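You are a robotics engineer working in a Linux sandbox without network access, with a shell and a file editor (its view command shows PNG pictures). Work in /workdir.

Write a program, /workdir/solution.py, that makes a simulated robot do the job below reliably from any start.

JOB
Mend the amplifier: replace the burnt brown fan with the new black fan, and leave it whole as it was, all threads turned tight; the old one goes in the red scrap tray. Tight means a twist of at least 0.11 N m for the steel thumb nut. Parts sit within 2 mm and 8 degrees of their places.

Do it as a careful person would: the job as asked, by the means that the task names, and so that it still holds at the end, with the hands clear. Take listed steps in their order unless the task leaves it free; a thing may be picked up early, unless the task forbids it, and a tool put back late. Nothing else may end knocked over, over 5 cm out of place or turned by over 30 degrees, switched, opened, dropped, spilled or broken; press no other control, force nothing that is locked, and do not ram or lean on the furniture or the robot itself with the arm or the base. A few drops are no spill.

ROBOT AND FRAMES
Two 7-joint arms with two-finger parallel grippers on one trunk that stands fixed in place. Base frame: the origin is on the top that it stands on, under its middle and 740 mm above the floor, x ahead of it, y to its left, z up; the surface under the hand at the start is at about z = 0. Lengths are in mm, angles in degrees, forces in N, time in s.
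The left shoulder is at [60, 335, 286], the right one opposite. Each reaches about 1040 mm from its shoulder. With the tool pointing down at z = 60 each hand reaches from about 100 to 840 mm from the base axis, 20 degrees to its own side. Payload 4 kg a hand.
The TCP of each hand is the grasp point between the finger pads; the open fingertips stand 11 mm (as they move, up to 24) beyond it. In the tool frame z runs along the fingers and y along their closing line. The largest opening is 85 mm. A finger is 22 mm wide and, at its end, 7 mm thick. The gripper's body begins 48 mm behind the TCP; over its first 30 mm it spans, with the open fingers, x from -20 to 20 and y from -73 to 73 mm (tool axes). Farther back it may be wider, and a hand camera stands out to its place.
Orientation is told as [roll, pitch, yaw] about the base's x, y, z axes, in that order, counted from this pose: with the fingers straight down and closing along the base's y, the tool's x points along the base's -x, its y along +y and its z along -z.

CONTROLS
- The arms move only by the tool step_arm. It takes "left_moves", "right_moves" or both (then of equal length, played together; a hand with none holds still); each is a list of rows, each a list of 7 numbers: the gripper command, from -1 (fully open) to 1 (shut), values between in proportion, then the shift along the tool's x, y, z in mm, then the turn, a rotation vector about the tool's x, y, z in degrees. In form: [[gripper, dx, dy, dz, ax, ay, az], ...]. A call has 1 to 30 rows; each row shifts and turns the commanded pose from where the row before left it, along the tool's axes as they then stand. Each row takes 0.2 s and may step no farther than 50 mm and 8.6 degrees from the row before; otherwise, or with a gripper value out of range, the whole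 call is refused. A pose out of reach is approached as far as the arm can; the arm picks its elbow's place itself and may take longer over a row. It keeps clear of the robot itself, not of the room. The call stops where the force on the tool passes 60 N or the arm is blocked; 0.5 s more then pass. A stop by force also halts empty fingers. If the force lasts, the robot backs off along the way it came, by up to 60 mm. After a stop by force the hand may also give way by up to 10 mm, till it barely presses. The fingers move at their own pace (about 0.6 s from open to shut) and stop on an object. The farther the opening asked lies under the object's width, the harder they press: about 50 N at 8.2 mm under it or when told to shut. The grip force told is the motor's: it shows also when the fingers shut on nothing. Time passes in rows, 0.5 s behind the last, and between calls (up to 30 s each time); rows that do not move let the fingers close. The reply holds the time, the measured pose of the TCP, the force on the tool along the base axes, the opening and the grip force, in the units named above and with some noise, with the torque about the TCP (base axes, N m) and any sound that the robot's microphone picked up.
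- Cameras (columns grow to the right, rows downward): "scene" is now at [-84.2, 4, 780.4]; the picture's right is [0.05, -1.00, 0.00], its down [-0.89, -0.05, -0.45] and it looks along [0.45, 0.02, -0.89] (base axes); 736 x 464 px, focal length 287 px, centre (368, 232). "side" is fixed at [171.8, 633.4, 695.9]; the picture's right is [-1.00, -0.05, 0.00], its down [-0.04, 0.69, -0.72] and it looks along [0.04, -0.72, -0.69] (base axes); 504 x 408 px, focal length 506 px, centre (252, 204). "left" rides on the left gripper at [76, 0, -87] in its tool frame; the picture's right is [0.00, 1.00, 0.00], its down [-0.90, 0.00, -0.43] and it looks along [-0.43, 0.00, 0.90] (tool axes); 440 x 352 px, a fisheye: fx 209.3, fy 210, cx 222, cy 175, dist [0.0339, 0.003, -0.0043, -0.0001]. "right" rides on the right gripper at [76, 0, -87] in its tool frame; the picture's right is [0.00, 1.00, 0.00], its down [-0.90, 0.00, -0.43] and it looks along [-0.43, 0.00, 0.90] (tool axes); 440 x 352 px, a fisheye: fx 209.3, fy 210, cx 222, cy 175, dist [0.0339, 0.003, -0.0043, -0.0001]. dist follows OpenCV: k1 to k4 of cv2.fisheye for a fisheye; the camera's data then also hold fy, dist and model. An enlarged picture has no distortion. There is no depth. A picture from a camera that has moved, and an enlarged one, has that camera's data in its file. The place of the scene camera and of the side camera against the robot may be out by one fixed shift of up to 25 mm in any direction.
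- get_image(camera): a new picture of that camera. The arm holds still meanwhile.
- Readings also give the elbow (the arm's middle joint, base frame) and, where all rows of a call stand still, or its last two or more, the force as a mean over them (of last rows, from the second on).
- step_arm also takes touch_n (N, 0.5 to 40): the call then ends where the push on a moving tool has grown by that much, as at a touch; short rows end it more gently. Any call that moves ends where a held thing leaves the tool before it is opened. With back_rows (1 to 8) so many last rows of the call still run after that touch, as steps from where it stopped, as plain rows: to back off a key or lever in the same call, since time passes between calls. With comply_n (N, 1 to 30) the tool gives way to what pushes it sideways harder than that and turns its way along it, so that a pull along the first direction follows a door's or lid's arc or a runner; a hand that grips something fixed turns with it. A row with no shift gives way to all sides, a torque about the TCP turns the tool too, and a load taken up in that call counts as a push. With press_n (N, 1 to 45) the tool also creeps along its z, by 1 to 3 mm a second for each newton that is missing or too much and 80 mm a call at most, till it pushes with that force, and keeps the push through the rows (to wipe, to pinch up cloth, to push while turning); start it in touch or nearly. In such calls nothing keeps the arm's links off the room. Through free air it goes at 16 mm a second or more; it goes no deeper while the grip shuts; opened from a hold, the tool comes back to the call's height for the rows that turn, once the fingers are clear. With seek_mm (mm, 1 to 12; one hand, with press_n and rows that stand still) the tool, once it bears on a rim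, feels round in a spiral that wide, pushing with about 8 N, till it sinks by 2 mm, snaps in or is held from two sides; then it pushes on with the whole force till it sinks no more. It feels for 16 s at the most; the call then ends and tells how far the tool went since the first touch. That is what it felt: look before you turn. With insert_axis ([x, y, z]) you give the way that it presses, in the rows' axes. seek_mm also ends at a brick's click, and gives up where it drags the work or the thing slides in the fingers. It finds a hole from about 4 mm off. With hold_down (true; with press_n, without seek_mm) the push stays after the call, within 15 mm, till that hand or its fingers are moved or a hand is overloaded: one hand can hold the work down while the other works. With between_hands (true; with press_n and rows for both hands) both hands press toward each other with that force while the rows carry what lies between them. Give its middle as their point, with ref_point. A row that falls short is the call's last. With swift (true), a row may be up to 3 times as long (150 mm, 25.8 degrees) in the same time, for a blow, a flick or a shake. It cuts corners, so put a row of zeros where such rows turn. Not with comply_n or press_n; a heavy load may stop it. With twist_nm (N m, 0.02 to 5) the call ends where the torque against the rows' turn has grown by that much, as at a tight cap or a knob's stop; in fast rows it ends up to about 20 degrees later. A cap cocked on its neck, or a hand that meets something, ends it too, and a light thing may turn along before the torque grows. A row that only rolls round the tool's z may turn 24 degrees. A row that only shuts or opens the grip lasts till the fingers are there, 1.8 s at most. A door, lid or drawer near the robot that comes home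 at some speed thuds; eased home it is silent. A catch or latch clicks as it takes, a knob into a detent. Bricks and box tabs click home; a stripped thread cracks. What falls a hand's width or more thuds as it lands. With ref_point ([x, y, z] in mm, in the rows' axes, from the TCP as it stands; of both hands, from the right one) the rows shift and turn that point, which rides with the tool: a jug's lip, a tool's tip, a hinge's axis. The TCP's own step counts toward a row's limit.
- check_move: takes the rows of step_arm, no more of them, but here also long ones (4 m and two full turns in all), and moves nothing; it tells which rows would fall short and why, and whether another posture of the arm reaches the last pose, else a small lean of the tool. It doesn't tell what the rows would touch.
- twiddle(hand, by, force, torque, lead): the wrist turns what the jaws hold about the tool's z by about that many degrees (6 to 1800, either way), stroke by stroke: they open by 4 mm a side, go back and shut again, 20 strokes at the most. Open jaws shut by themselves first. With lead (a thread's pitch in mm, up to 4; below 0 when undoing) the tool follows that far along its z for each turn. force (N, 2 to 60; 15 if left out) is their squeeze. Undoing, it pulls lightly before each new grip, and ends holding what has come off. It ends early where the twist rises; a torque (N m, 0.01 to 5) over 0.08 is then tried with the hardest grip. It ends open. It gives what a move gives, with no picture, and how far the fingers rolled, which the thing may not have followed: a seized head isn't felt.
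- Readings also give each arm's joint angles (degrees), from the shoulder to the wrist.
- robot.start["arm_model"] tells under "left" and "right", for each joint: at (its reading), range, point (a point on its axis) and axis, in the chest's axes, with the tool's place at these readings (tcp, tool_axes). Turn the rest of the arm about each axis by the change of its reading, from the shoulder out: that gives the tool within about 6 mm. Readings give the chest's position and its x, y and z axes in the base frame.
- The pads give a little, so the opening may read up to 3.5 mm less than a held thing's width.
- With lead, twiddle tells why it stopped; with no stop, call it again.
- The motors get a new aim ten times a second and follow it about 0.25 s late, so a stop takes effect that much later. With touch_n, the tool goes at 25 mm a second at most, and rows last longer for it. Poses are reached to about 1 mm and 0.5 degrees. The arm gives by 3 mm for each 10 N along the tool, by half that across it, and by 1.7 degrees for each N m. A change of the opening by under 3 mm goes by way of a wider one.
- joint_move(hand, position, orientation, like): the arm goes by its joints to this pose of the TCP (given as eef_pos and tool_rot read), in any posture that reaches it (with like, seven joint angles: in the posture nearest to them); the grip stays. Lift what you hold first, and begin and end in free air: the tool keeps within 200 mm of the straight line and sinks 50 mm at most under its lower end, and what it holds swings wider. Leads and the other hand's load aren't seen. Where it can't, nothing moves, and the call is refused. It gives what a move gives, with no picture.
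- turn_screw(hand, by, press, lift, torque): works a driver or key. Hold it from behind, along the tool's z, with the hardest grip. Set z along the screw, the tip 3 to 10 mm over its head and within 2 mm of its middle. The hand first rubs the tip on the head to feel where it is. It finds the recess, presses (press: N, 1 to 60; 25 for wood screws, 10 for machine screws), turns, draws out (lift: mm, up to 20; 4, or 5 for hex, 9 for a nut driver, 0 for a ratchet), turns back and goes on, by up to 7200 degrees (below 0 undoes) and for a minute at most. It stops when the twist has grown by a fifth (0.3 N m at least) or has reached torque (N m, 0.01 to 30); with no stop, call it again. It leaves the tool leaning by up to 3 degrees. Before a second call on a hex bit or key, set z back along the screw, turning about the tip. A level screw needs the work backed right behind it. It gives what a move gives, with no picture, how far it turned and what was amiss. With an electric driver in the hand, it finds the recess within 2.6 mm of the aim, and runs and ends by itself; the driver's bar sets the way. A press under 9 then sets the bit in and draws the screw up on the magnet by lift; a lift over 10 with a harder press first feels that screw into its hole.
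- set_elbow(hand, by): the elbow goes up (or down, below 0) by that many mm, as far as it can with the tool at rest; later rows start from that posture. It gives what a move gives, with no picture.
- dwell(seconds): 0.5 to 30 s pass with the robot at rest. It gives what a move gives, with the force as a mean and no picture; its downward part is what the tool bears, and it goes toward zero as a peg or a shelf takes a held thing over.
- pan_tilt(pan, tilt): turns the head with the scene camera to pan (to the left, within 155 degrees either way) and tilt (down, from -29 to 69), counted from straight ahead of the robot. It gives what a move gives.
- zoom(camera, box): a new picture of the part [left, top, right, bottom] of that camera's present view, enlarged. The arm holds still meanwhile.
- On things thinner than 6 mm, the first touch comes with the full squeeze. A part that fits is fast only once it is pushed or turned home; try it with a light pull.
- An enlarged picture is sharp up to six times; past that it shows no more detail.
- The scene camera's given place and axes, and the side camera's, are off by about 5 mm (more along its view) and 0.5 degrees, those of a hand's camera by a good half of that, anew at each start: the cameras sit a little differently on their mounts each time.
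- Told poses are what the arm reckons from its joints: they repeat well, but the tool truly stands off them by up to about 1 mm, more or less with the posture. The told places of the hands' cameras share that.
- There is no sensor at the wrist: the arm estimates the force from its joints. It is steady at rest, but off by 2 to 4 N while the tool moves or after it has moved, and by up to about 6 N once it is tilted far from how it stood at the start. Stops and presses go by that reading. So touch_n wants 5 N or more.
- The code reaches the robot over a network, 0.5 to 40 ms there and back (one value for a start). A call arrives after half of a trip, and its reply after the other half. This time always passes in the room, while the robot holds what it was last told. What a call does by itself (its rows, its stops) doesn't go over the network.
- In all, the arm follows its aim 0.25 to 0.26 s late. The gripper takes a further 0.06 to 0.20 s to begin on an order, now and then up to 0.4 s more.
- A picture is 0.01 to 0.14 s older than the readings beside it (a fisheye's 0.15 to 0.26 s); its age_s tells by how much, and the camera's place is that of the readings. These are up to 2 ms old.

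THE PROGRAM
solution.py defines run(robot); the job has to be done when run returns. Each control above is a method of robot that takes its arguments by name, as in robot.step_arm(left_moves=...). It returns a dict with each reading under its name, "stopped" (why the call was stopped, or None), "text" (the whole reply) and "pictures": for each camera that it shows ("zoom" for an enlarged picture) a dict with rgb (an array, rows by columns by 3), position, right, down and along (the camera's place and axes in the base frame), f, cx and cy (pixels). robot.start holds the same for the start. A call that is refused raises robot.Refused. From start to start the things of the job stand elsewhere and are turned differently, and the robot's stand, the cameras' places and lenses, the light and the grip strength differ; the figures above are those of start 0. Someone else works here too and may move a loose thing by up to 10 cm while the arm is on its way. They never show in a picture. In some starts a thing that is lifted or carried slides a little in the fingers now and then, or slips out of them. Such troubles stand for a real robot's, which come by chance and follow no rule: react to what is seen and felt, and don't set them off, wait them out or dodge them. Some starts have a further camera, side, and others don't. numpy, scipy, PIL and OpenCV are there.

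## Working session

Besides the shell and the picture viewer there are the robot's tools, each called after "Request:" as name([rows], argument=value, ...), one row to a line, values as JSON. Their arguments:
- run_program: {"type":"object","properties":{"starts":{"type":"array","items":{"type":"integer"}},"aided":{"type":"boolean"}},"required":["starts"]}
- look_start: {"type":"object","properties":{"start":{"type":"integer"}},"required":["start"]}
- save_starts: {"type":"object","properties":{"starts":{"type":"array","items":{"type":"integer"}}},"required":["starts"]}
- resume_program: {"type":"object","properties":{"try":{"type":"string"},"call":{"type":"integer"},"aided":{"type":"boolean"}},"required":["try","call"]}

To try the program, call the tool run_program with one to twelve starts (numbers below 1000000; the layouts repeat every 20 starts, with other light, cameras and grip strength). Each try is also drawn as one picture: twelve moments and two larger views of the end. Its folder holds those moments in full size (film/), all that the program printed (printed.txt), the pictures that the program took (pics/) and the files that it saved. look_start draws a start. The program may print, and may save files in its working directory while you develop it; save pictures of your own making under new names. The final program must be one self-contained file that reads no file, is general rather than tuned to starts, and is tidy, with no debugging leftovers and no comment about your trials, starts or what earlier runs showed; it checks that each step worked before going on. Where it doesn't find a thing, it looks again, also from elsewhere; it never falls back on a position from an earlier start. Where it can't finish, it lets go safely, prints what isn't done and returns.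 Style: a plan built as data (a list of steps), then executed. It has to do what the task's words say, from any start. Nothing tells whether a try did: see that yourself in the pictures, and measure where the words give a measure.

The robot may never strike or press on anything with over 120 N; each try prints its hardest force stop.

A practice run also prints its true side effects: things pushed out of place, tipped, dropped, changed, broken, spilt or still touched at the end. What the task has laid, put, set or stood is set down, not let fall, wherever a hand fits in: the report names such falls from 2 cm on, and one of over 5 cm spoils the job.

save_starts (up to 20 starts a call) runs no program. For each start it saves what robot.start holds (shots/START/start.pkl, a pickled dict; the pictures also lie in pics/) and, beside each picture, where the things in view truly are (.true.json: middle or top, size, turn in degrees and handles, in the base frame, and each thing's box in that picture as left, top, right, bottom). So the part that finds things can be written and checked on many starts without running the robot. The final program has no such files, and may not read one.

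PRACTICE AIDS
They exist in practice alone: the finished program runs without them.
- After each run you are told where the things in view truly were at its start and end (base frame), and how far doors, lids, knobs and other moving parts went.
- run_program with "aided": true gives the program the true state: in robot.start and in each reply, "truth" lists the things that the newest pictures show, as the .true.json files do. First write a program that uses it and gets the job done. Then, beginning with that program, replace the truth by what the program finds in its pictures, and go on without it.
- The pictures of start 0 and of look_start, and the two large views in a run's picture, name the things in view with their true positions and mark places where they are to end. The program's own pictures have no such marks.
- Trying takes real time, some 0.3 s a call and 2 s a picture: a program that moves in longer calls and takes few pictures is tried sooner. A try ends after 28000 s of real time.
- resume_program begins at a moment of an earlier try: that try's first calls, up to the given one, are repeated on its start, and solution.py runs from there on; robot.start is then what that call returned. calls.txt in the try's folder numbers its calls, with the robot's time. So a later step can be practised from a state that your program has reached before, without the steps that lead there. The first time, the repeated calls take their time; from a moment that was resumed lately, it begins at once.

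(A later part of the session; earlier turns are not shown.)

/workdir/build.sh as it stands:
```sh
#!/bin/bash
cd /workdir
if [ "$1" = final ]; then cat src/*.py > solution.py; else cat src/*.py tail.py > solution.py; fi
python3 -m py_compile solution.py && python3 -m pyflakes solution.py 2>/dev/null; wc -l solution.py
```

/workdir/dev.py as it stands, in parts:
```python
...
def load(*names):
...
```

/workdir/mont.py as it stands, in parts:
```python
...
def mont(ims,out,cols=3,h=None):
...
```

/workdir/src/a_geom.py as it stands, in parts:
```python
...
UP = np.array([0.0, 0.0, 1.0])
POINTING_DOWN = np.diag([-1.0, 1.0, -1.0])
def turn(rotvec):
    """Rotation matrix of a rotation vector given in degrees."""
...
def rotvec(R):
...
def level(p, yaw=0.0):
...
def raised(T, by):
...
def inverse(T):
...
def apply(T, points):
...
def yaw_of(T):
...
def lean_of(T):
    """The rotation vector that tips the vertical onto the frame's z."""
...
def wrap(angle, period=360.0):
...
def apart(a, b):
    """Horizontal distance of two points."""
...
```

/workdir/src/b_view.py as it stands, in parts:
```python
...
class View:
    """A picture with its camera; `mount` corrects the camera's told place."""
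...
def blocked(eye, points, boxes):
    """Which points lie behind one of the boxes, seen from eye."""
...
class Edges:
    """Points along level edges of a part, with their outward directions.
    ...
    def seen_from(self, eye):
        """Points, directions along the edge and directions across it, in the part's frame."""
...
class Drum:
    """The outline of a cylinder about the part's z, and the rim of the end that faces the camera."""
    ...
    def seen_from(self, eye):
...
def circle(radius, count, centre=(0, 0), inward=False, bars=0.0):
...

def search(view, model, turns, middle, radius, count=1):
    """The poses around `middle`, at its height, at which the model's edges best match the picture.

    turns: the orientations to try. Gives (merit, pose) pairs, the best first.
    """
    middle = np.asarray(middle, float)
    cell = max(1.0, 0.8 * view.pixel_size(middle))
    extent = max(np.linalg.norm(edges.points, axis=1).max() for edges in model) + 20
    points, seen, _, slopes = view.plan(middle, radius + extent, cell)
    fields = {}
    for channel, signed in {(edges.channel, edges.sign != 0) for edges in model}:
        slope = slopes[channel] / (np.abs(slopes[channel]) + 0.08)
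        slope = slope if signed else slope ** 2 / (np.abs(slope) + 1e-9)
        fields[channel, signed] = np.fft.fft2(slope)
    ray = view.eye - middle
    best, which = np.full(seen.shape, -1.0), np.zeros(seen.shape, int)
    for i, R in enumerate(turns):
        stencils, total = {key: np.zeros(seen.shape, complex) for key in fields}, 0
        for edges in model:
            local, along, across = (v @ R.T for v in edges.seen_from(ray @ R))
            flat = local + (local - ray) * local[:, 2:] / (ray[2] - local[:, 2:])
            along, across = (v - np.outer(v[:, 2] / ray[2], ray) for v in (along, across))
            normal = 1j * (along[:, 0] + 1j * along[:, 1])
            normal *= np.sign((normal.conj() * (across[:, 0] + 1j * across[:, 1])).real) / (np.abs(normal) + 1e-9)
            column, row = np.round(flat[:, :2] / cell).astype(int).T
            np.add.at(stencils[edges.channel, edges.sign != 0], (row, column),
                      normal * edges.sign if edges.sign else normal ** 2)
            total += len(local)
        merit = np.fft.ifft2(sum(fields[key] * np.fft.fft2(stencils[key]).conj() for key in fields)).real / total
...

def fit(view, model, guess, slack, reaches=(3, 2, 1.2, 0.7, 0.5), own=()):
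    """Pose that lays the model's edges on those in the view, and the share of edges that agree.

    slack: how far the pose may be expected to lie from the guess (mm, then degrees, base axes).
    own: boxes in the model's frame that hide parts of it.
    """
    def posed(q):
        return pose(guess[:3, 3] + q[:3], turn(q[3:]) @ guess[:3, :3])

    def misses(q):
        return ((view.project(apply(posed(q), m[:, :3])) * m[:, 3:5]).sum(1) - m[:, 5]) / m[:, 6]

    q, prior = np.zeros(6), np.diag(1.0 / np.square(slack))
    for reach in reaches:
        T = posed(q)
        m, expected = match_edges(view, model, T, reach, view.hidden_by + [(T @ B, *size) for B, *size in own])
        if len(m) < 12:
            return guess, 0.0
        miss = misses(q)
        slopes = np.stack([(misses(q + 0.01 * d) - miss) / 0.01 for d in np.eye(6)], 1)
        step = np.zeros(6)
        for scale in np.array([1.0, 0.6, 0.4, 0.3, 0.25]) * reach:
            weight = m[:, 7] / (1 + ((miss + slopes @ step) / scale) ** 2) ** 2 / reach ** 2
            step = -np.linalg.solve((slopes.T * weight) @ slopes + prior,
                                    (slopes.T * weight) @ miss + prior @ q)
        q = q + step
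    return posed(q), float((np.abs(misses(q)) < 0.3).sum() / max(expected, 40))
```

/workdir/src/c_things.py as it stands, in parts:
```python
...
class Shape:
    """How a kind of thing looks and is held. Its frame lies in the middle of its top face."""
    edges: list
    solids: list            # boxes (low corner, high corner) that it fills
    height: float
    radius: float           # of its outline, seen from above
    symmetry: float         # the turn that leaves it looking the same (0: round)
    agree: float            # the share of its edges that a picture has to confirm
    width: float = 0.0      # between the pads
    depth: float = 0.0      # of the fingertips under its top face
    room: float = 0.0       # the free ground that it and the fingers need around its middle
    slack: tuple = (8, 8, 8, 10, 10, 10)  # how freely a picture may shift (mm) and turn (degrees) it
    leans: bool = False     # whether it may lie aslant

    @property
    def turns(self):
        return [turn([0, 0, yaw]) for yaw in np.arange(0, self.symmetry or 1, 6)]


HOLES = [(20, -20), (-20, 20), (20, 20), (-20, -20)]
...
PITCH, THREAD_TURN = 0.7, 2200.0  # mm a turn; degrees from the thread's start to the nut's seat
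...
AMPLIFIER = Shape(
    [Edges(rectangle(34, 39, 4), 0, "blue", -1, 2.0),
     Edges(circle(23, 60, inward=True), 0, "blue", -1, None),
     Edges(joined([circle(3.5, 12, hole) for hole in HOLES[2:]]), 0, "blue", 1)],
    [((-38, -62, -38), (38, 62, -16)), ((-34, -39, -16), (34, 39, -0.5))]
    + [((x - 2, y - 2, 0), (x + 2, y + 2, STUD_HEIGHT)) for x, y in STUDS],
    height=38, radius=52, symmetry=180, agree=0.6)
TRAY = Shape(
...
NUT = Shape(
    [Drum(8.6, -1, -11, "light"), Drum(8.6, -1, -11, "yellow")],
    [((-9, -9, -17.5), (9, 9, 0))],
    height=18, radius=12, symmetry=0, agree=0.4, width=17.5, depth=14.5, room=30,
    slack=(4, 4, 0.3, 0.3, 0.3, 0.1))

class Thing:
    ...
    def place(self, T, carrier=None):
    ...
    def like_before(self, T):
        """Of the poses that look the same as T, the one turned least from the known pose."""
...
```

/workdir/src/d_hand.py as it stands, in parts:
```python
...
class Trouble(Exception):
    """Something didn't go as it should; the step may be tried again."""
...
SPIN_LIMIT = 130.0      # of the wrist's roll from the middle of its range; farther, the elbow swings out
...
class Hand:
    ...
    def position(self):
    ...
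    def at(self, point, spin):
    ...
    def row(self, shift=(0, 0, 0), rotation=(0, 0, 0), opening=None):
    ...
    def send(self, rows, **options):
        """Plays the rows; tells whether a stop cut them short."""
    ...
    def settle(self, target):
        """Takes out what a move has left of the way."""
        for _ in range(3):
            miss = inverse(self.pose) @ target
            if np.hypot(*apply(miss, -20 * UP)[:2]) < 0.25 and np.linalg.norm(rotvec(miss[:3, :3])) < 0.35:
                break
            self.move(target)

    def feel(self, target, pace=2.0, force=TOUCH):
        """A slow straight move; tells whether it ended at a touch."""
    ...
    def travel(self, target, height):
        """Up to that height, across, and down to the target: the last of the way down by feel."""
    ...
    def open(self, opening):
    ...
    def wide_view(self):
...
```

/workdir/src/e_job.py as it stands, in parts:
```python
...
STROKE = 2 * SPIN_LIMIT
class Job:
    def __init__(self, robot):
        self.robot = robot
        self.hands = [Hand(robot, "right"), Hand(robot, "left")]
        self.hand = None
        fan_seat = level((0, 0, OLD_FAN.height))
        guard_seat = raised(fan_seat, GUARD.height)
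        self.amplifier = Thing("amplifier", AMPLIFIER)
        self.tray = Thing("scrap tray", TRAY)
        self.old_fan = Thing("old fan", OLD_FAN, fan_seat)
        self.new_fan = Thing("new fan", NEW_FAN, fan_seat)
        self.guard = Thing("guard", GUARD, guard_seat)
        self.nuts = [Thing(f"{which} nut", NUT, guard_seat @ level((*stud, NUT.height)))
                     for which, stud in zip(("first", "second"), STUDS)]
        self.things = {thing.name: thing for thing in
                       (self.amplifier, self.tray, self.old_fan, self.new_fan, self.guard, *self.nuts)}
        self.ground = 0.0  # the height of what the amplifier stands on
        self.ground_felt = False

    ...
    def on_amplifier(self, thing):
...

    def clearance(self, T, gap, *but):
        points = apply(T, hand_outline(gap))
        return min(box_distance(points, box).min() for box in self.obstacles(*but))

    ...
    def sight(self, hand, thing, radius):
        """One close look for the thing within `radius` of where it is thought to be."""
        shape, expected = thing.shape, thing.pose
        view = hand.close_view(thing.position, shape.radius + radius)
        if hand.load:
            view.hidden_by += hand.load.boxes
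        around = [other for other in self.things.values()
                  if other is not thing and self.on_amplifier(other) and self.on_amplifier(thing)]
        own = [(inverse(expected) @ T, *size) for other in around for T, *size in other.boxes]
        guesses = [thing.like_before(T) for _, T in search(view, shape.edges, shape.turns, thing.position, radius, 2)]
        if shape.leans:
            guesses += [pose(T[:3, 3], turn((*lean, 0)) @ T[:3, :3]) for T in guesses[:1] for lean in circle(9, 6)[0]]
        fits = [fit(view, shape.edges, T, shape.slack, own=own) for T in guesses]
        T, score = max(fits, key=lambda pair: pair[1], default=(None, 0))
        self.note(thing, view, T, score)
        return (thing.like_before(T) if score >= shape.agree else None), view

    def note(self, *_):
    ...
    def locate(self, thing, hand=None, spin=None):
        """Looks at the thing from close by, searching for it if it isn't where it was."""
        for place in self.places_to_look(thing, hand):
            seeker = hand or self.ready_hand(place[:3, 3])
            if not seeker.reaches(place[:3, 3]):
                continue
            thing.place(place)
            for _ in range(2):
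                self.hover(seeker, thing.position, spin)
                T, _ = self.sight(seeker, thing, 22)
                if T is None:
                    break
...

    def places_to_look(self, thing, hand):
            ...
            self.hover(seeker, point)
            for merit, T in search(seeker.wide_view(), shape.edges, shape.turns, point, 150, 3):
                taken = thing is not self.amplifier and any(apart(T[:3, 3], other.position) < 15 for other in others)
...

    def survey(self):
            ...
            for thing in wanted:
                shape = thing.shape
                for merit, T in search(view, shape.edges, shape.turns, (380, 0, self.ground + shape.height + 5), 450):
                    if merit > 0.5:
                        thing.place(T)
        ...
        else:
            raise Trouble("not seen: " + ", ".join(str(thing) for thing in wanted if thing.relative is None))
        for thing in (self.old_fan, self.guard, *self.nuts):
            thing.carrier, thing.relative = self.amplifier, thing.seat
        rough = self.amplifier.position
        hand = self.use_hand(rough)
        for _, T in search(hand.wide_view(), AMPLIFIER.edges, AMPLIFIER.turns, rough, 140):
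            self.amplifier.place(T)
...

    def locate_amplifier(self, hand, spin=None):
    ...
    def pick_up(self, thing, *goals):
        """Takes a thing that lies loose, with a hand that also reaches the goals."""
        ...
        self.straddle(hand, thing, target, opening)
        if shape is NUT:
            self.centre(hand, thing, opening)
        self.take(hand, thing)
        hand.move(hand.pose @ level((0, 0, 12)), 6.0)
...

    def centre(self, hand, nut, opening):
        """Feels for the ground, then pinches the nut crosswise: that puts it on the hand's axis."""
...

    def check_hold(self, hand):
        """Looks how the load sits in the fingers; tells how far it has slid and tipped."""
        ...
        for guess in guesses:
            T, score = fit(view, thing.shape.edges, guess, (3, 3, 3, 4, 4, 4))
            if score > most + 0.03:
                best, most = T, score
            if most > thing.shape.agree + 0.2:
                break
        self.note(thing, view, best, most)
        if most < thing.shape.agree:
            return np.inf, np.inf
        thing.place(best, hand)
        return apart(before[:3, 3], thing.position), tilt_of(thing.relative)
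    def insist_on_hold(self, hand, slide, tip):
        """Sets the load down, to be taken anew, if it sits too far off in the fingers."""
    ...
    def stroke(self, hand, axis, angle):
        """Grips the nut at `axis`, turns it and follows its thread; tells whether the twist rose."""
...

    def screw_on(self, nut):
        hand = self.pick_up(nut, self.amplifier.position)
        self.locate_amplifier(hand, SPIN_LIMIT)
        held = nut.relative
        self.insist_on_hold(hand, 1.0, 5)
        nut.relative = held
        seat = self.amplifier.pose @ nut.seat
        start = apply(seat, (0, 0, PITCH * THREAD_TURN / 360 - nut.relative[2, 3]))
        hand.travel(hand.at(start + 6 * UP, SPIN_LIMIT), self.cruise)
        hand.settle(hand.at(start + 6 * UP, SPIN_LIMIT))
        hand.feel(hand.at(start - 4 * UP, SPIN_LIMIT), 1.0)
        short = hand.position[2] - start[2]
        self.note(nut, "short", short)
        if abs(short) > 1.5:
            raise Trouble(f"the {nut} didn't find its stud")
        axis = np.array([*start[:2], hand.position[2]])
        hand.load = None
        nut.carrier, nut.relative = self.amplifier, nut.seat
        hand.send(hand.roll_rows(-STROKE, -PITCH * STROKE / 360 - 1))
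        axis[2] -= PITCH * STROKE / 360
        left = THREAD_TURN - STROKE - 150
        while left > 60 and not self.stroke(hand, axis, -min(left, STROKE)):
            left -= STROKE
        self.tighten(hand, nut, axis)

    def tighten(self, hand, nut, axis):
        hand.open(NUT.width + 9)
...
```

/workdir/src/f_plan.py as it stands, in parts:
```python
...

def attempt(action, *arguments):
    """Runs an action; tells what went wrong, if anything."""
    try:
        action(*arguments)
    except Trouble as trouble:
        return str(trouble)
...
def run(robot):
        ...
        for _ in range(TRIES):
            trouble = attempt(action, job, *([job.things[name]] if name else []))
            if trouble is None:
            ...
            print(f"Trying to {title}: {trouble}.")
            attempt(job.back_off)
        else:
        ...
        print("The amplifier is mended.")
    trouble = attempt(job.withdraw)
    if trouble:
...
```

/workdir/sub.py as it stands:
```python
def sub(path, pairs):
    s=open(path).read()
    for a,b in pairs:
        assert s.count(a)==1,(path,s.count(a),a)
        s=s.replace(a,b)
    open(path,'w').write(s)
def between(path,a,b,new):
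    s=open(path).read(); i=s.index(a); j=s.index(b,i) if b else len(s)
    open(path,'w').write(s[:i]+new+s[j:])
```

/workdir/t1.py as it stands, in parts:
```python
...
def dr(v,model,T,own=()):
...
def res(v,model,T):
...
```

View /workdir/v/a.png

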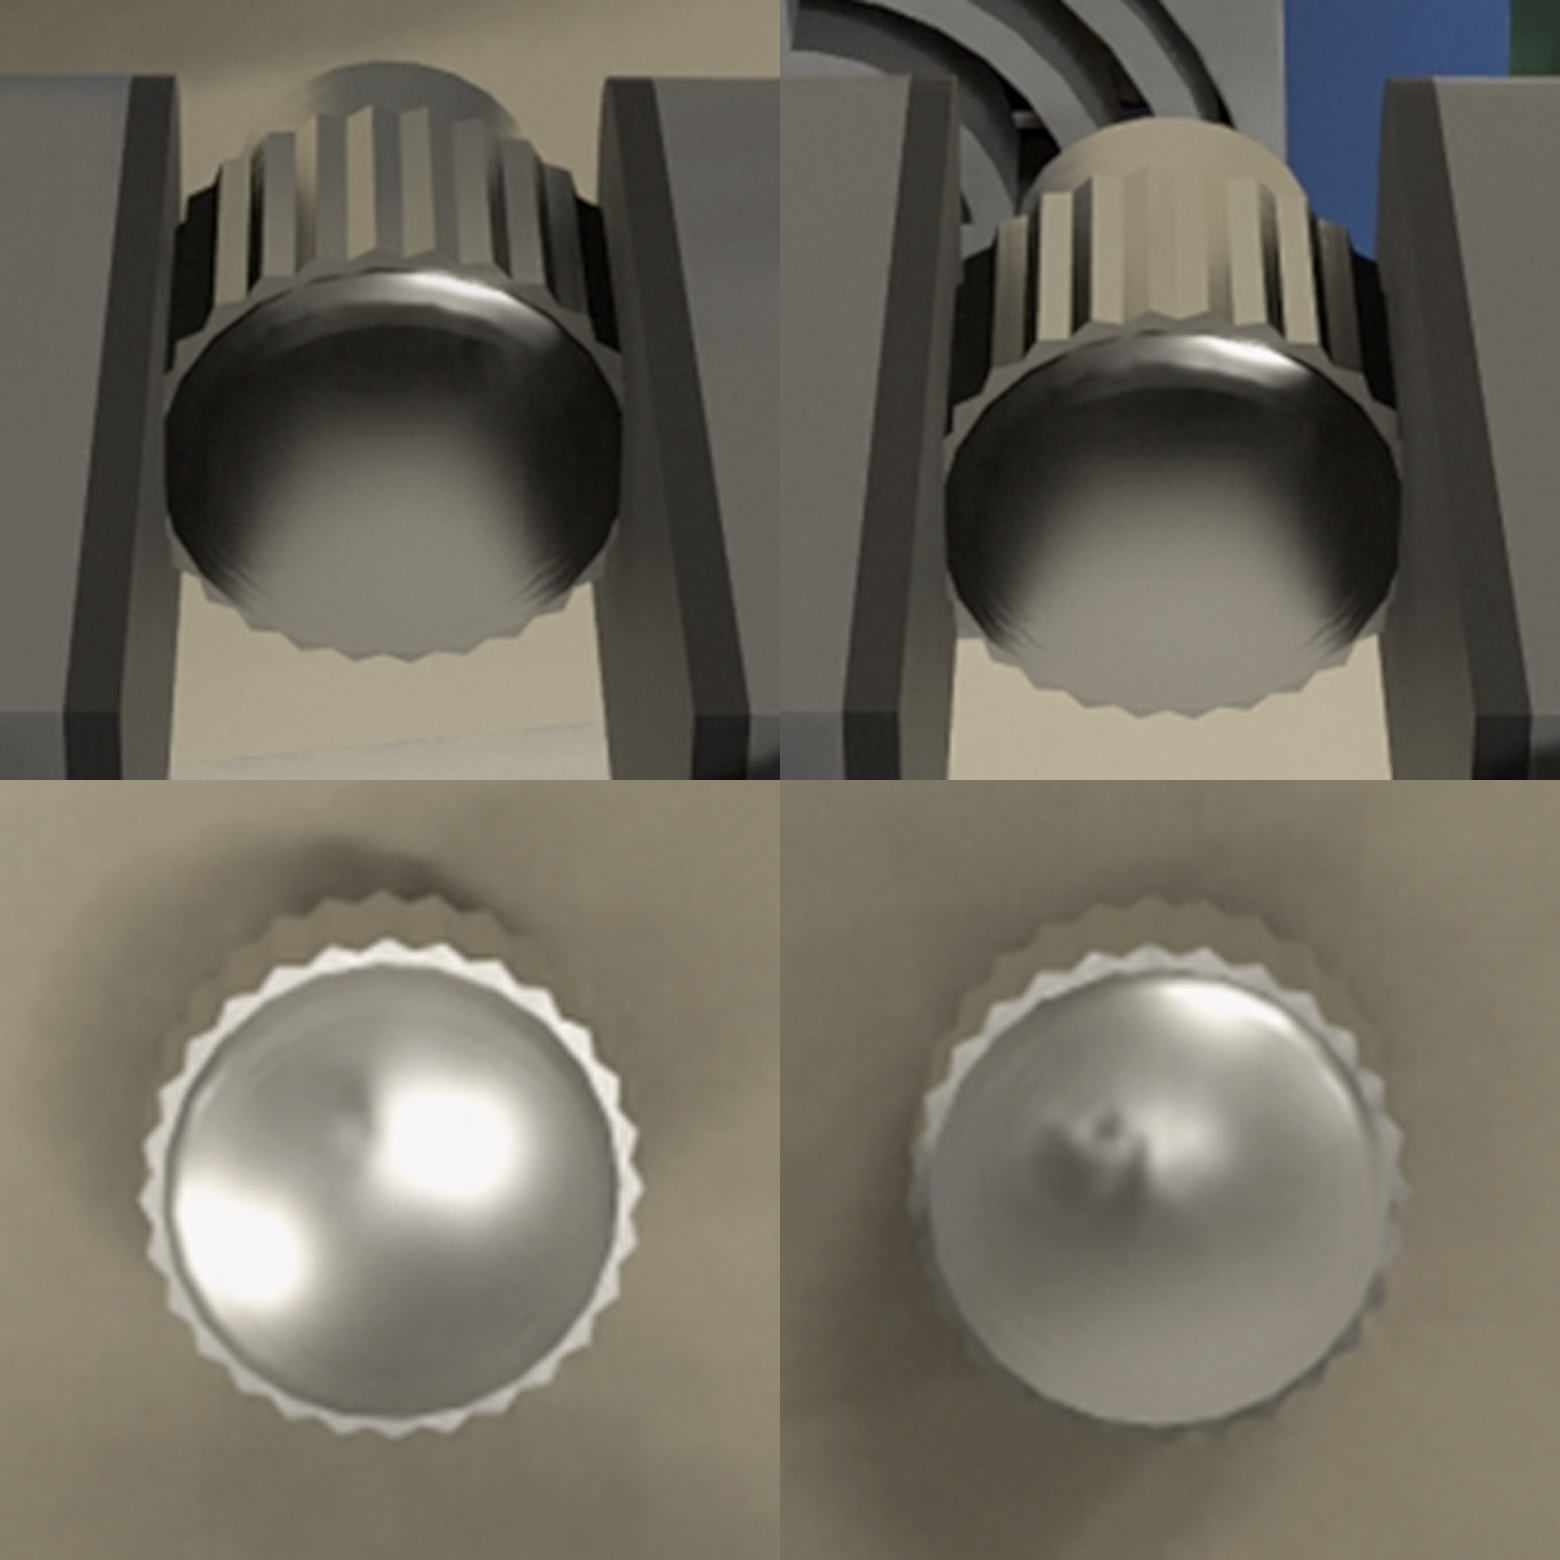

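```bash
cd /workdir; cat > t3.py <<'E'
from dev import *
g=load('a','b','c'); globals().update(g)
from t1 import dr,res
L=pickle.load(open('runs/015_start2/log.pkl','rb'))+pickle.load(open('runs/014_start2/log.pkl','rb'))
H=[l for l in L if 'nut' in l['name'] and l['held'] is not None and l['T'] is not None]
seen=set(); H=[l for l in H if not (l['call']-1 in seen or seen.add(l['call']))]
def go(model,own=(),show=False):
    out=[];ims=[]
    for l in H:
        v=View(l['pic'],l['mount'],l['hidden'])
        T,s=fit(v,model,l['T'],(3,3,3,4,4,.1),own=own); d=inverse(l['held'])@T
        out.append([*d[:3,3],*lean_of(d)[:2],s,*(apply(T,(0,0,-9))-l['truth']['centre'])])
        if show: print(res(v,model,T)); ims.append(dr(v,model,T))
    out=np.array(out); print(out.mean(0),out.std(0))
    if show: mont(ims[:6],'v/a.png',3)
go(NUT.edges)
for r,zb in ((8.7,-11),(8.7,-11.5),(8.7,-12),(8.6,-11.5),(8.75,-11.5)):
    print(r,zb);go([Drum(r,-1,zb,'light'),Drum(r,-1,zb,'yellow')])
go([Drum(8.7,-1,-11,'light'),Drum(8.7,-1,-11,'yellow'),Edges(circle(6,30),-18,'light',0),Edges(circle(6,30),-18,'yellow',0)],own=[(np.eye(4),(-6,-6,-11),(6,6,-1.5))],show=True)
E
python3 t3.py
```

```text
[  1.36  -0.18 -10.62   0.33   1.43   0.72   1.23  -0.05  -0.52] [0.82 0.25 0.46 0.29 0.21 0.05 0.3  0.31 0.25]
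8.7 -11
[  1.73  -0.18 -11.03   0.37   1.71   0.72   1.55  -0.09  -0.94] [0.81 0.25 0.46 0.25 0.17 0.05 0.33 0.33 0.25]
8.7 -11.5
[  2.13  -0.19 -11.55   0.3    0.98   0.71   2.07  -0.2   -1.45] [0.82 0.32 0.54 0.42 0.24 0.06 0.46 0.3  0.45]
8.7 -12
[  1.98  -0.26 -11.39   0.17   1.09   0.6    1.88  -0.27  -1.29] [0.78 0.35 0.79 0.63 0.76 0.09 0.82 0.35 0.69]
8.6 -11.5
[  1.83  -0.16 -11.19   0.28   0.75   0.72   1.8   -0.11  -1.1 ] [0.76 0.24 0.48 0.35 0.24 0.05 0.29 0.32 0.24]
8.75 -11.5
[  2.32  -0.19 -11.76   0.35   1.14   0.71   2.23  -0.21  -1.67] [0.8  0.33 0.54 0.39 0.26 0.06 0.45 0.31 0.44]
-0.04/0.13(45/45) -0.03/0.11(35/45) +0.00/0.10(28/30) +0.05/0.16(15/30)
-0.04/0.17(45/47) -0.06/0.15(35/47) -0.02/0.19(29/30) -0.02/0.11(22/30)
-0.07/0.14(44/45) -0.15/0.17(23/45) +0.00/0.14(30/30) +0.00/0.05(15/30)
-0.06/0.14(46/46) -0.11/0.12(26/46) -0.00/0.11(29/30) +0.01/0.08(13/30)
-0.02/0.15(46/46) -0.09/0.14(28/46) -0.03/0.12(29/30) -0.01/0.06(14/30)
-0.07/0.16(45/47) -0.10/0.15(28/47) +0.02/0.13(28/30) +0.01/0.05(14/30)
-0.05/0.13(43/44) -0.04/0.11(22/44) +0.00/0.17(29/30) +0.01/0.05(12/30)
-0.05/0.15(42/44) -0.10/0.15(24/44) +0.03/0.16(28/30) +0.01/0.07(14/30)
-0.01/0.14(44/47) -0.14/0.15(24/47) -0.04/0.14(30/30) +0.01/0.05(14/30)
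-0.04/0.15(42/44) -0.08/0.16(23/44) +0.00/0.12(28/30) -0.01/0.05(14/30)
-0.04/0.13(45/46) -0.14/0.16(23/46) -0.00/0.16(28/30) +0.00/0.03(15/30)
-0.02/0.15(45/46) -0.04/0.14(34/46) +0.01/0.11(28/30) +0.00/0.06(15/30)
-0.03/0.18(46/48) -0.06/0.19(33/48) +0.01/0.16(29/30) +0.01/0.12(22/30)
[  1.53  -0.19 -10.78   0.16   2.22   0.72   1.27  -0.1   -0.68] [0.78 0.25 0.48 0.26 0.24 0.04 0.28 0.31 0.25]
```

View /workdir/v/a.png

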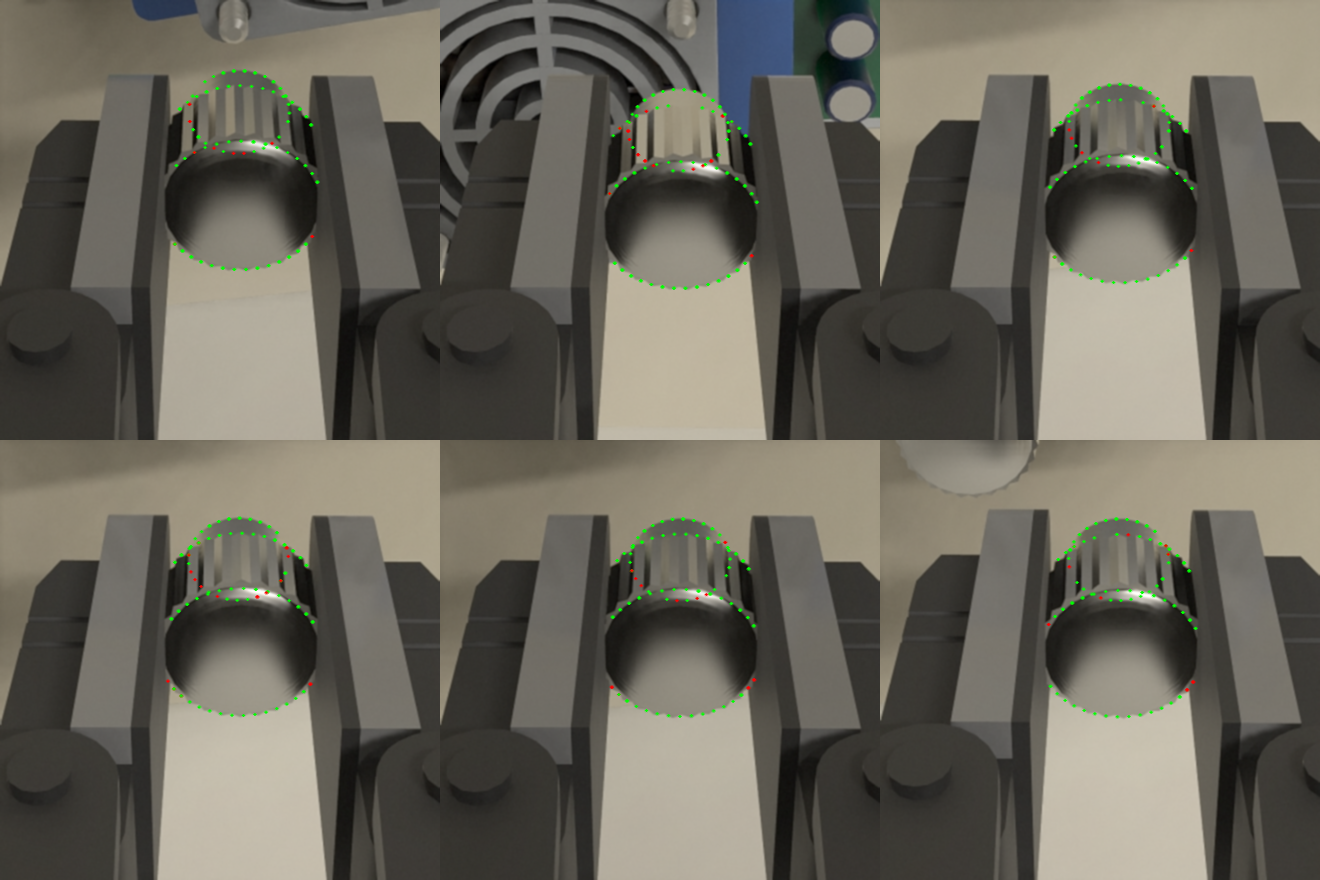

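```bash
cd /workdir; for d in runs/007_* runs/013* runs/014* runs/015_*; do echo $d; ls -l --time-style=full-iso $d | awk '{print "   ",$7,$9}' | sed -n 2,9p | tr '\n' ' '; echo; ls -l --time-style=full-iso -tr $d/pics | awk 'NR==2{print $7} END{print $7}' | tr '\n' ' '; tail -1 $d/calls.txt | cut -c1-100; done; ls -l --time-style=full-iso solution.py; head -5 runs/015_start2/calls.txt | cut -c1-200
```

```text
runs/007_start16
    00:00:00.000000000 calls.txt     11:57:22.580989550 film     00:00:00.000000000 film.png     11:57:14.659207199 log.pkl     11:57:14.643974187 pics     11:57:14.659207199 printed.txt     11:56:40.665345555 solution.py 
00:00:00.000000000 00:00:00.000000000 21 25.1 s get_image
runs/007_start3
    00:00:00.000000000 calls.txt     11:57:22.160989530 film     00:00:00.000000000 film.png     11:57:14.196215019 log.pkl     11:57:14.180285576 pics     11:57:14.196989149 printed.txt     11:56:39.774778618 solution.py 
00:00:00.000000000 00:00:00.000000000 21 26.6 s get_image
runs/007_start6
    00:00:00.000000000 calls.txt     11:57:20.184989436 film     00:00:00.000000000 film.png     11:57:13.016989093 log.pkl     11:57:12.998990525 pics     11:57:13.016989093 printed.txt     11:56:39.880388135 solution.py 
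00:00:00.000000000 00:00:00.000000000 21 24.8 s get_image
runs/007_start9
    00:00:00.000000000 calls.txt     11:57:22.724989557 film     00:00:00.000000000 film.png     11:57:14.772318968 log.pkl     11:57:14.756926295 pics     11:57:14.772989177 printed.txt     11:56:39.310962926 solution.py 
00:00:00.000000000 00:00:00.000000000 21 26.3 s get_image
runs/013_start2
    00:00:00.000000000 calls.txt     12:48:44.557136888 film     00:00:00.000000000 film.png     12:48:36.929247613 log.pkl     12:48:36.898742127 pics     12:48:36.929247613 printed.txt     12:48:07.020525875 solution.py 
00:00:00.000000000 00:00:00.000000000 18 23.0 s zoom
runs/014_start2
    00:00:00.000000000 calls.txt     12:59:37.449168100 film     00:00:00.000000000 film.png     12:59:14.557167006 log.pkl     12:59:03.525194492 pics     12:59:14.557167006 printed.txt     12:49:20.787222816 solution.py 
00:00:00.000000000 00:00:00.000000000 225 359.3 s step_arm
runs/015_start0
    00:00:00.000000000 calls.txt     13:12:07.933203978 film     00:00:00.000000000 film.png     13:11:59.365203569 log.pkl     13:11:55.077806703 pics     13:11:59.365203569 printed.txt     13:09:53.273356871 solution.py 
00:00:00.000000000 00:00:00.000000000 79 60.0 s step_arm
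runs/015_start2
    00:00:00.000000000 calls.txt     13:31:43.509260178 film     00:00:00.000000000 film.png     13:31:07.173258441 log.pkl     13:30:54.898684356 pics     13:31:07.173258441 printed.txt     13:09:53.443485884 solution.py 
00:00:00.000000000 00:00:00.000000000 519 790.2 s step_arm
runs/015_start9
    00:00:00.000000000 calls.txt     13:12:35.737205307 film     00:00:00.000000000 film.png     13:12:25.078796788 log.pkl     13:12:23.755750317 pics     13:12:25.078796788 printed.txt     13:09:52.811236422 solution.py 
00:00:00.000000000 00:00:00.000000000 78 93.0 s get_image
-rw-r--r-- 1 agent agent 58585 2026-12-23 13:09:04.033195187 +0000 solution.py
1 0.1 s get_image
2 5.5 s joint_move
3 10.2 s joint_move
4 10.3 s get_image
5 11.9 s step_arm
```

```bash
cd /workdir; python3 - <<'E'
from sub import *
sub('src/b_view.py',[
("def search(view, model, turns, middle, radius, count=1):","def search(view, model, turns, middle, radius, count=1, own=()):"),
("    turns: the orientations to try. Gives (merit, pose) pairs, the best first.\n","    turns: the orientations to try; own: boxes in the model's frame that hide parts of it.\n    Gives (merit, pose) pairs, the best first.\n"),
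("            local, along, across = (v @ R.T for v in edges.seen_from(ray @ R))\n",
 "            seen_edges = edges.seen_from(ray @ R)\n            local, along, across = (v[~blocked(ray @ R, seen_edges[0], own)] @ R.T for v in seen_edges)\n"),
("def fit(view, model, guess, slack, reaches=(3, 2, 1.2, 0.7, 0.5), own=()):","def fit(view, model, guess, slack, own=(), tolerance=0.3):"),
("    own: boxes in the model's frame that hide parts of it.\n    \"\"\"\n    def posed","    own: boxes in the model's frame that hide parts of it; tolerance: of an edge that agrees (mm).\n    \"\"\"\n    def posed"),
("    for reach in reaches:\n","    for reach in np.maximum((3, 2, 1.2, 0.7, 0.5), 1.5 * tolerance):\n"),
("(np.abs(misses(q)) < 0.3)","(np.abs(misses(q)) < tolerance)"),
])
E
cat > t3.py <<'E'
from dev import *
g=load('a','b','c'); globals().update(g)
from t1 import dr,res
L=pickle.load(open('runs/015_start2/log.pkl','rb'))+pickle.load(open('runs/014_start2/log.pkl','rb'))
H=[l for l in L if 'nut' in l['name'] and l['held'] is None and l['T'] is not None and l['truth']]
V=[View(l['pic'],l['mount'],l['hidden']) for l in H]
def go(model,tol,sz=3):
    out=[];bad=[]
    for l,v in zip(H,V):
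        c=np.array(l['truth']['centre'])+[1.1,-.3,8.7]
        if apart(c,l['expected'][:3,3])>20:
            for m,T in search(v,model,[np.eye(3)],l['expected'][:3,3],22,2): bad.append((round(m,2),round(fit(v,model,T,(4,4,sz,.3,.3,.1),tolerance=tol)[1],2)))
            continue
        m,T=search(v,model,[np.eye(3)],l['expected'][:3,3],22,2)[0]
        T,s=fit(v,model,T,(4,4,sz,.3,.3,.1),tolerance=tol)
        out.append([m,s,*(T[:3,3]-c)])
    out=np.array(out); print('  mean',out.mean(0),'sd',out.std(0),'min',out.min(0)[:2],bad)
for r in (8.5,8.6,8.7):
  for tol in (.3,.5):
    print(r,tol); go([Drum(r,-1,-11,'light'),Drum(r,-1,-11,'yellow')],tol)
go([Drum(8.6,-1,-11,'light')],.5)
go([Drum(8.6,-1,-11,'yellow')],.5)
go([Edges(circle(8.6,40),-1,'yellow',1),Drum(8.6,-1,-11,'light')],.5)
go([Edges(circle(8.6,40),-1,'yellow',1),Edges(circle(8.6,40),-1,'light',0)],.5)
E
python3 t3.py
```

```text
8.5 0.3
  mean [ 0.4   0.49  0.74 -0.68 -0.15] sd [0.03 0.09 2.17 2.57 0.84] min [0.32 0.18] [(0.34, 0.29), (0.31, 0.44), (0.38, 0.24), (0.33, 0.21)]
8.5 0.5
  mean [ 0.4   0.61  0.73 -0.63 -0.07] sd [0.03 0.1  2.17 2.57 0.74] min [0.32 0.23] [(0.34, 0.49), (0.31, 0.58), (0.38, 0.31), (0.33, 0.28)]
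8.6 0.3
  mean [ 0.41  0.49  0.82 -0.56 -0.24] sd [0.03 0.1  2.18 2.56 0.78] min [0.34 0.18] [(0.35, 0.38), (0.28, 0.3), (0.37, 0.25), (0.33, 0.22)]
8.6 0.5
  mean [ 0.41  0.62  0.8  -0.53 -0.15] sd [0.03 0.11 2.18 2.56 0.69] min [0.34 0.23] [(0.35, 0.51), (0.28, 0.45), (0.37, 0.31), (0.33, 0.31)]
8.7 0.3
  mean [ 0.41  0.51  0.91 -0.61 -0.16] sd [0.04 0.11 2.12 2.55 0.98] min [0.34 0.22] [(0.35, 0.33), (0.27, 0.33), (0.37, 0.26), (0.33, 0.24)]
8.7 0.5
  mean [ 0.41  0.63  0.87 -0.59 -0.09] sd [0.04 0.1  2.13 2.55 0.84] min [0.34 0.27] [(0.35, 0.51), (0.27, 0.44), (0.37, 0.3), (0.33, 0.29)]
  mean [ 0.53  0.8   0.79 -0.63 -0.08] sd [0.1  0.12 2.17 2.53 0.61] min [0.4  0.49] [(0.49, 0.48), (0.34, 0.37), (0.39, 0.36), (0.38, 0.38)]
  mean [0.32 0.56 0.14 0.29 0.33] sd [0.05 0.13 0.62 0.57 0.66] min [0.25 0.34] [(0.34, 0.38), (0.24, 0.3), (0.39, 0.3), (0.3, 0.35)]
  mean [ 0.46  0.71  0.75 -0.5  -0.08] sd [0.04 0.11 2.18 2.56 0.78] min [0.37 0.32] [(0.39, 0.42), (0.27, 0.36), (0.4, 0.28), (0.27, 0.29)]
  mean [ 0.46  0.73  0.08 -0.08 -0.07] sd [0.04 0.09 0.66 0.76 0.7 ] min [0.35 0.56] [(0.35, 0.41), (0.32, 0.41), (0.41, 0.28), (0.28, 0.38)]
```

```bash
cd /workdir; cat > t3.py <<'E'
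from dev import *
g=load('a','b','c'); globals().update(g)
from t1 import dr,res
L=pickle.load(open('runs/015_start2/log.pkl','rb'))+pickle.load(open('runs/014_start2/log.pkl','rb'))
H=[l for l in L if 'nut' in l['name'] and l['held'] is not None and l['T'] is not None]
seen=set(); H=[l for l in H if not (l['call']-1 in seen or seen.add(l['call']))]
def go(model,own=(),tol=.5):
    out=[];ims=[]
    for l in H:
        v=View(l['pic'],l['mount'],l['hidden'])
        T,s=fit(v,model,l['held']@level((0,0,-9.8)),(3,3,3,4,4,.1),own=own,tolerance=tol); d=inverse(l['held'])@T
        out.append([*d[:3,3],*lean_of(d)[:2],s,*(apply(T,(0,0,-9))-l['truth']['centre'])])
    out=np.array(out); print(out.mean(0),out.std(0))
a=circle(6,40); k=a[0][:,0]<-3
for r,zb in ((8.5,-11),(8.5,-11.5),(8.5,-12),(8.6,-11.5),(8.6,-12)):
    print(r,zb);go([Drum(r,-1,zb,'light'),Drum(r,-1,zb,'yellow')]); go([Drum(r,-1,zb,'light')])
    for rc in (5.5,6):
        go([Drum(r,-1,zb,'light'),Edges((a[0][k]*rc/6,a[1][k]),-18,'light',0)])
E
python3 t3.py
```

```text
8.5 -11
[ 0.68 -0.2  -9.8   0.24  0.88  0.77  0.64 -0.    0.29] [0.68 0.26 0.35 0.22 0.17 0.04 0.21 0.29 0.32]
[ 0.67 -0.2  -9.8   0.27  0.81  0.95  0.64 -0.    0.3 ] [0.64 0.27 0.36 0.18 0.17 0.04 0.23 0.29 0.36]
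[ 0.02 -0.28 -9.01  0.24  2.31  0.94 -0.24  0.02  1.09] [0.5  0.29 0.48 0.35 0.22 0.03 0.4  0.34 0.47]
[ 0.56 -0.22 -9.65  0.23  1.09  0.94  0.49 -0.01  0.44] [0.65 0.27 0.4  0.22 0.19 0.02 0.24 0.29 0.34]
8.5 -11.5
[  1.05  -0.18 -10.24   0.21   0.27   0.77   1.1   -0.06  -0.15] [0.69 0.24 0.31 0.21 0.16 0.04 0.25 0.3  0.35]
[  0.96  -0.2  -10.13   0.21   0.34   0.94   1.    -0.06  -0.04] [0.65 0.25 0.34 0.19 0.2  0.04 0.27 0.3  0.36]
[ 0.03 -0.32 -9.06  0.22  2.1   0.87 -0.2  -0.03  1.04] [0.46 0.31 0.54 0.32 0.44 0.03 0.55 0.35 0.59]
[ 0.63 -0.22 -9.73  0.22  1.11  0.93  0.55 -0.03  0.36] [0.61 0.26 0.41 0.24 0.18 0.02 0.29 0.29 0.37]
8.5 -12
[  1.29  -0.19 -10.52   0.08  -0.17   0.76   1.4   -0.13  -0.43] [0.65 0.24 0.35 0.25 0.32 0.04 0.39 0.29 0.44]
[  1.06  -0.22 -10.25   0.07   0.13   0.9    1.13  -0.12  -0.16] [0.59 0.25 0.37 0.23 0.41 0.05 0.42 0.29 0.5 ]
[-0.09 -0.34 -8.96  0.4   2.1   0.82 -0.31 -0.    1.14] [0.47 0.35 0.47 0.36 0.3  0.03 0.43 0.38 0.52]
[ 0.58 -0.25 -9.7   0.26  1.06  0.86  0.52 -0.04  0.39] [0.62 0.29 0.4  0.27 0.19 0.02 0.28 0.3  0.37]
8.6 -11.5
[  1.35  -0.21 -10.58   0.26   0.48   0.77   1.37  -0.14  -0.49] [0.69 0.31 0.45 0.28 0.23 0.05 0.45 0.3  0.54]
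[  1.21  -0.23 -10.4    0.26   0.61   0.96   1.2   -0.13  -0.31] [0.66 0.3  0.42 0.22 0.2  0.04 0.43 0.31 0.54]
[ 0.21 -0.33 -9.26  0.48  2.37  0.83 -0.07 -0.02  0.85] [0.38 0.31 0.59 0.26 0.49 0.02 0.57 0.31 0.59]
[ 0.82 -0.27 -9.95  0.36  1.35  0.93  0.7  -0.08  0.14] [0.64 0.31 0.4  0.37 0.35 0.04 0.32 0.31 0.39]
8.6 -12
[  1.34  -0.27 -10.59   0.09   0.35   0.74   1.37  -0.23  -0.5 ] [0.68 0.32 0.59 0.41 0.55 0.08 0.72 0.28 0.74]
[  1.1   -0.3  -10.3    0.08   0.69   0.86   1.07  -0.21  -0.21] [0.56 0.3  0.5  0.3  0.47 0.07 0.58 0.29 0.64]
[ 0.07 -0.31 -9.13  0.44  2.32  0.82 -0.19  0.01  0.97] [0.51 0.4  0.46 0.56 0.36 0.03 0.48 0.38 0.48]
[ 0.75 -0.31 -9.9   0.47  1.28  0.82  0.64 -0.09  0.19] [0.61 0.31 0.41 0.36 0.33 0.02 0.3  0.3  0.39]
```

```bash
cd /workdir; python3 - <<'E'
from sub import *
sub('src/c_things.py',[
("""    slack: tuple = (8, 8, 8, 10, 10, 10)  # how freely a picture may shift (mm) and turn (degrees) it
    leans: bool = False     # whether it may lie aslant

    @property
    def turns(self):
        return [turn([0, 0, yaw]) for yaw in np.arange(0, self.symmetry or 1, 6)]
""","""    slack: tuple = (8, 8, 8, 10, 10, 10)  # how freely a picture may shift (mm) and turn (degrees) it
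    tolerance: float = 0.3  # how far an edge in a picture may lie from the model's
    leans: bool = False     # whether it may lie aslant
    held: list = None       # the edges that show how it sits in the fingers, if they are others

    def turns(self, around=0.0):
        return [turn([0, 0, around - self.symmetry / 2 + yaw]) for yaw in np.arange(0, self.symmetry or 1, 6)]
"""),
("height=38, radius=52, symmetry=180, agree=0.6)","height=38, radius=52, symmetry=180, agree=0.7)"),
("""    [Drum(8.6, -1, -11, "light"), Drum(8.6, -1, -11, "yellow")],
""","""    [Edges(circle(8.6, 40), -1, "yellow", 1), Edges(circle(8.6, 40), -1, "light", 0)],
"""),
("""agree=0.4, width=17.5, depth=14.5, room=30,
    slack=(4, 4, 0.3, 0.3, 0.3, 0.1))""","""agree=0.48, width=17.5, depth=14.5, room=30,
    slack=(4, 4, 3, 0.3, 0.3, 0.1), tolerance=0.5, held=[Drum(8.5, -1, -11.5, "light")])"""),
])
sub('src/d_hand.py',[
("""        for _ in range(3):
            miss = inverse(self.pose) @ target
            if np.hypot(*apply(miss, -20 * UP)[:2]) < 0.25 and np.linalg.norm(rotvec(miss[:3, :3])) < 0.35:""",
"""        for _ in range(2):
            miss = inverse(self.pose) @ target
            if np.hypot(*apply(miss, -20 * UP)[:2]) < 0.5 and np.linalg.norm(rotvec(miss[:3, :3])) < 0.5:"""),
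])
J='src/e_job.py'
sub(J,[
("""    def clearance(self""","""    def cover(self, thing):
        \"\"\"The boxes, in the thing's frame, of the parts that are mounted together with it.\"\"\"
        seats = {part: np.eye(4) if part is self.amplifier else part.relative
                 for part in self.things.values() if self.on_amplifier(part)}
        return [(inverse(seats[thing]) @ seat, *solid) for part, seat in seats.items()
                if thing in seats and part is not thing for solid in part.shape.solids]

    def candidates(self, view, thing, middle, radius, count=1):
        yaw = 0.0 if thing.relative is None else yaw_of(thing.pose)
        return search(view, thing.shape.edges, thing.shape.turns(yaw), middle, radius, count, self.cover(thing))

    def clearance(self"""),
("""        shape, expected = thing.shape, thing.pose
        view = hand.close_view""","""        shape = thing.shape
        view = hand.close_view"""),
("""        around = [other for other in self.things.values()
                  if other is not thing and self.on_amplifier(other) and self.on_amplifier(thing)]
        own = [(inverse(expected) @ T, *size) for other in around for T, *size in other.boxes]
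        guesses = [thing.like_before(T) for _, T in search(view, shape.edges, shape.turns, thing.position, radius, 2)]
""","""        guesses = [T for _, T in self.candidates(view, thing, thing.position, radius, 2)]
"""),
("shape.slack, own=own)","shape.slack, self.cover(thing), shape.tolerance)"),
("search(seeker.wide_view(), shape.edges, shape.turns, point, 150, 3)","self.candidates(seeker.wide_view(), thing, point, 150, 3)"),
("""                shape = thing.shape
                for merit, T in search(view, shape.edges, shape.turns, (380, 0, self.ground + shape.height + 5), 450):
""","""                for merit, T in self.candidates(view, thing, (380, 0, self.ground + thing.shape.height + 5), 450):
"""),
("""        for thing in (self.old_fan, self.guard, *self.nuts):
            thing.carrier, thing.relative = self.amplifier, thing.seat
        rough""","        rough"),
("""        self.ground = 0.0  #""","""        for part in (self.old_fan, self.guard, *self.nuts):
            part.carrier, part.relative = self.amplifier, part.seat
        self.ground = 0.0  #"""),
("search(hand.wide_view(), AMPLIFIER.edges, AMPLIFIER.turns, rough, 140)","self.candidates(hand.wide_view(), self.amplifier, rough, 140)"),
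("""        if shape is NUT:
            self.centre(hand, thing, opening)
""",""),
("fit(view, thing.shape.edges, guess, (3, 3, 3, 4, 4, 4))","fit(view, thing.shape.held or thing.shape.edges, guess, (3, 3, 3, 4, 4, 4), (), thing.shape.tolerance)"),
("if most > thing.shape.agree + 0.2:","if most > 0.85:"),
("        if most < thing.shape.agree:\n            return np.inf, np.inf\n        thing.place(best, hand)","        if most < 0.65:\n            return np.inf, np.inf\n        thing.place(thing.like_before(best), hand)"),
])
between(J,"    def centre(self, hand, nut","    def check_hold","")
between(J,"    def screw_on(self, nut):","    def tighten",'''    def screw_on(self, nut):
        hand = self.pick_up(nut, self.amplifier.position)
        self.locate_amplifier(hand, SPIN_LIMIT)
        self.insist_on_hold(hand, 4, 5)
        foot = apply(nut.relative, -NUT.height * UP)
        mouth = apply(self.amplifier.pose @ nut.seat, (PITCH * THREAD_TURN / 360 - NUT.height) * UP)
        start = hand.at(mouth, SPIN_LIMIT) @ level(-foot)
        hand.travel(raised(start, 6), self.cruise)
        hand.settle(raised(start, 6))
        hand.feel(raised(start, -4), 1.0)
        short = hand.position[2] - start[2, 3]
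        self.note(nut, "short", short)
        if abs(short) > 1.5:
            raise Trouble(f"the {nut} didn't find its stud")
        axis = np.array([*mouth[:2], hand.position[2] - PITCH * 250 / 360])
        hand.load = None
        nut.carrier, nut.relative = self.amplifier, nut.seat
        hand.send([hand.row((0, 0, -(1 + PITCH * 250 / 360) / 30), (0, 0, -250 / 30))] * 30,
                  ref_point=[float(v) for v in POINTING_DOWN @ foot])
        left = THREAD_TURN - 250 - 150
        while left > 60 and not self.stroke(hand, axis, -min(left, STROKE)):
            left -= STROKE
        self.tighten(hand, nut, axis)

''')
sub('src/f_plan.py',[
('''def attempt(action, *arguments):''','''def attempt(job, action, *arguments):'''),
("""        action(*arguments)
    except Trouble as trouble:""","""        action(job, *arguments)
    except (Trouble, job.robot.Refused) as trouble:"""),
("attempt(action, job, *(","attempt(job, action, *("),
("attempt(job.back_off)","attempt(job, Job.back_off)"),
("attempt(job.withdraw)","attempt(job, Job.withdraw)"),
])
E
./build.sh
cat > t4.py <<'E'
from dev import *
import json,os
g=load('a','b','c','d','e'); globals().update(g)
class R: pass
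for s in range(20):
    r=R(); r.start=pickle.load(open(f'shots/{s}/start.pkl','rb')); job=Job(r)
    tr=json.load(open(glob.glob(f'shots/{s}/pics/*scene.true.json')[0])); tr=tr if isinstance(tr,list) else tr.get('things',tr)
    v=View(r.start['pictures']['scene']); out=''
    for th,n in ((job.amplifier,'amplifier heat sink'),(job.new_fan,'new black fan'),(job.tray,'red scrap tray')):
        c=job.candidates(v,th,(380,0,th.shape.height+5),450,2); t=[x for x in tr if x['name']==n]
        out+=' | %.2f %.2f'%(c[0][0],c[1][0])+(' d %4.0f %4.0f yaw %4.0f'%(*(c[0][1][:2,3]-t[0]['centre'][:2]),wrap(yaw_of(c[0][1])-t[0]['yaw'],th.shape.symmetry)) if t else ' none')
    print(s,out)
job=Job(r)
for run in ('015_start0','015_start2','014_start2'):
  for l in pickle.load(open(f'runs/{run}/log.pkl','rb'))[:14]:
    if l['name']=='amplifier' and l['call']<40:
        v=View(l['pic'],l['mount'],l['hidden']); c=job.candidates(v,job.amplifier,l['expected'][:3,3],22,2)
        T,s=fit(v,AMPLIFIER.edges,c[0][1],AMPLIFIER.slack,job.cover(job.amplifier))
        print(run,l['call'],[round(x[0],2) for x in c],T[:3,3],round(yaw_of(T),1),round(s,2))
E
python3 t4.py
```

```text
1276 solution.pyTraceback (most recent call last):
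  File "/workdir/t4.py", line 11, in <module>
    out+=' | %.2f %.2f'%(c[0][0],c[1][0])+(' d %4.0f %4.0f yaw %4.0f'%(*(c[0][1][:2,3]-t[0]['centre'][:2]),wrap(yaw_of(c[0][1])-t[0]['yaw'],th.shape.symmetry)) if t else ' none')
                                                                                       ~~~~^^^^^^^^^^
KeyError: 'centre'
```

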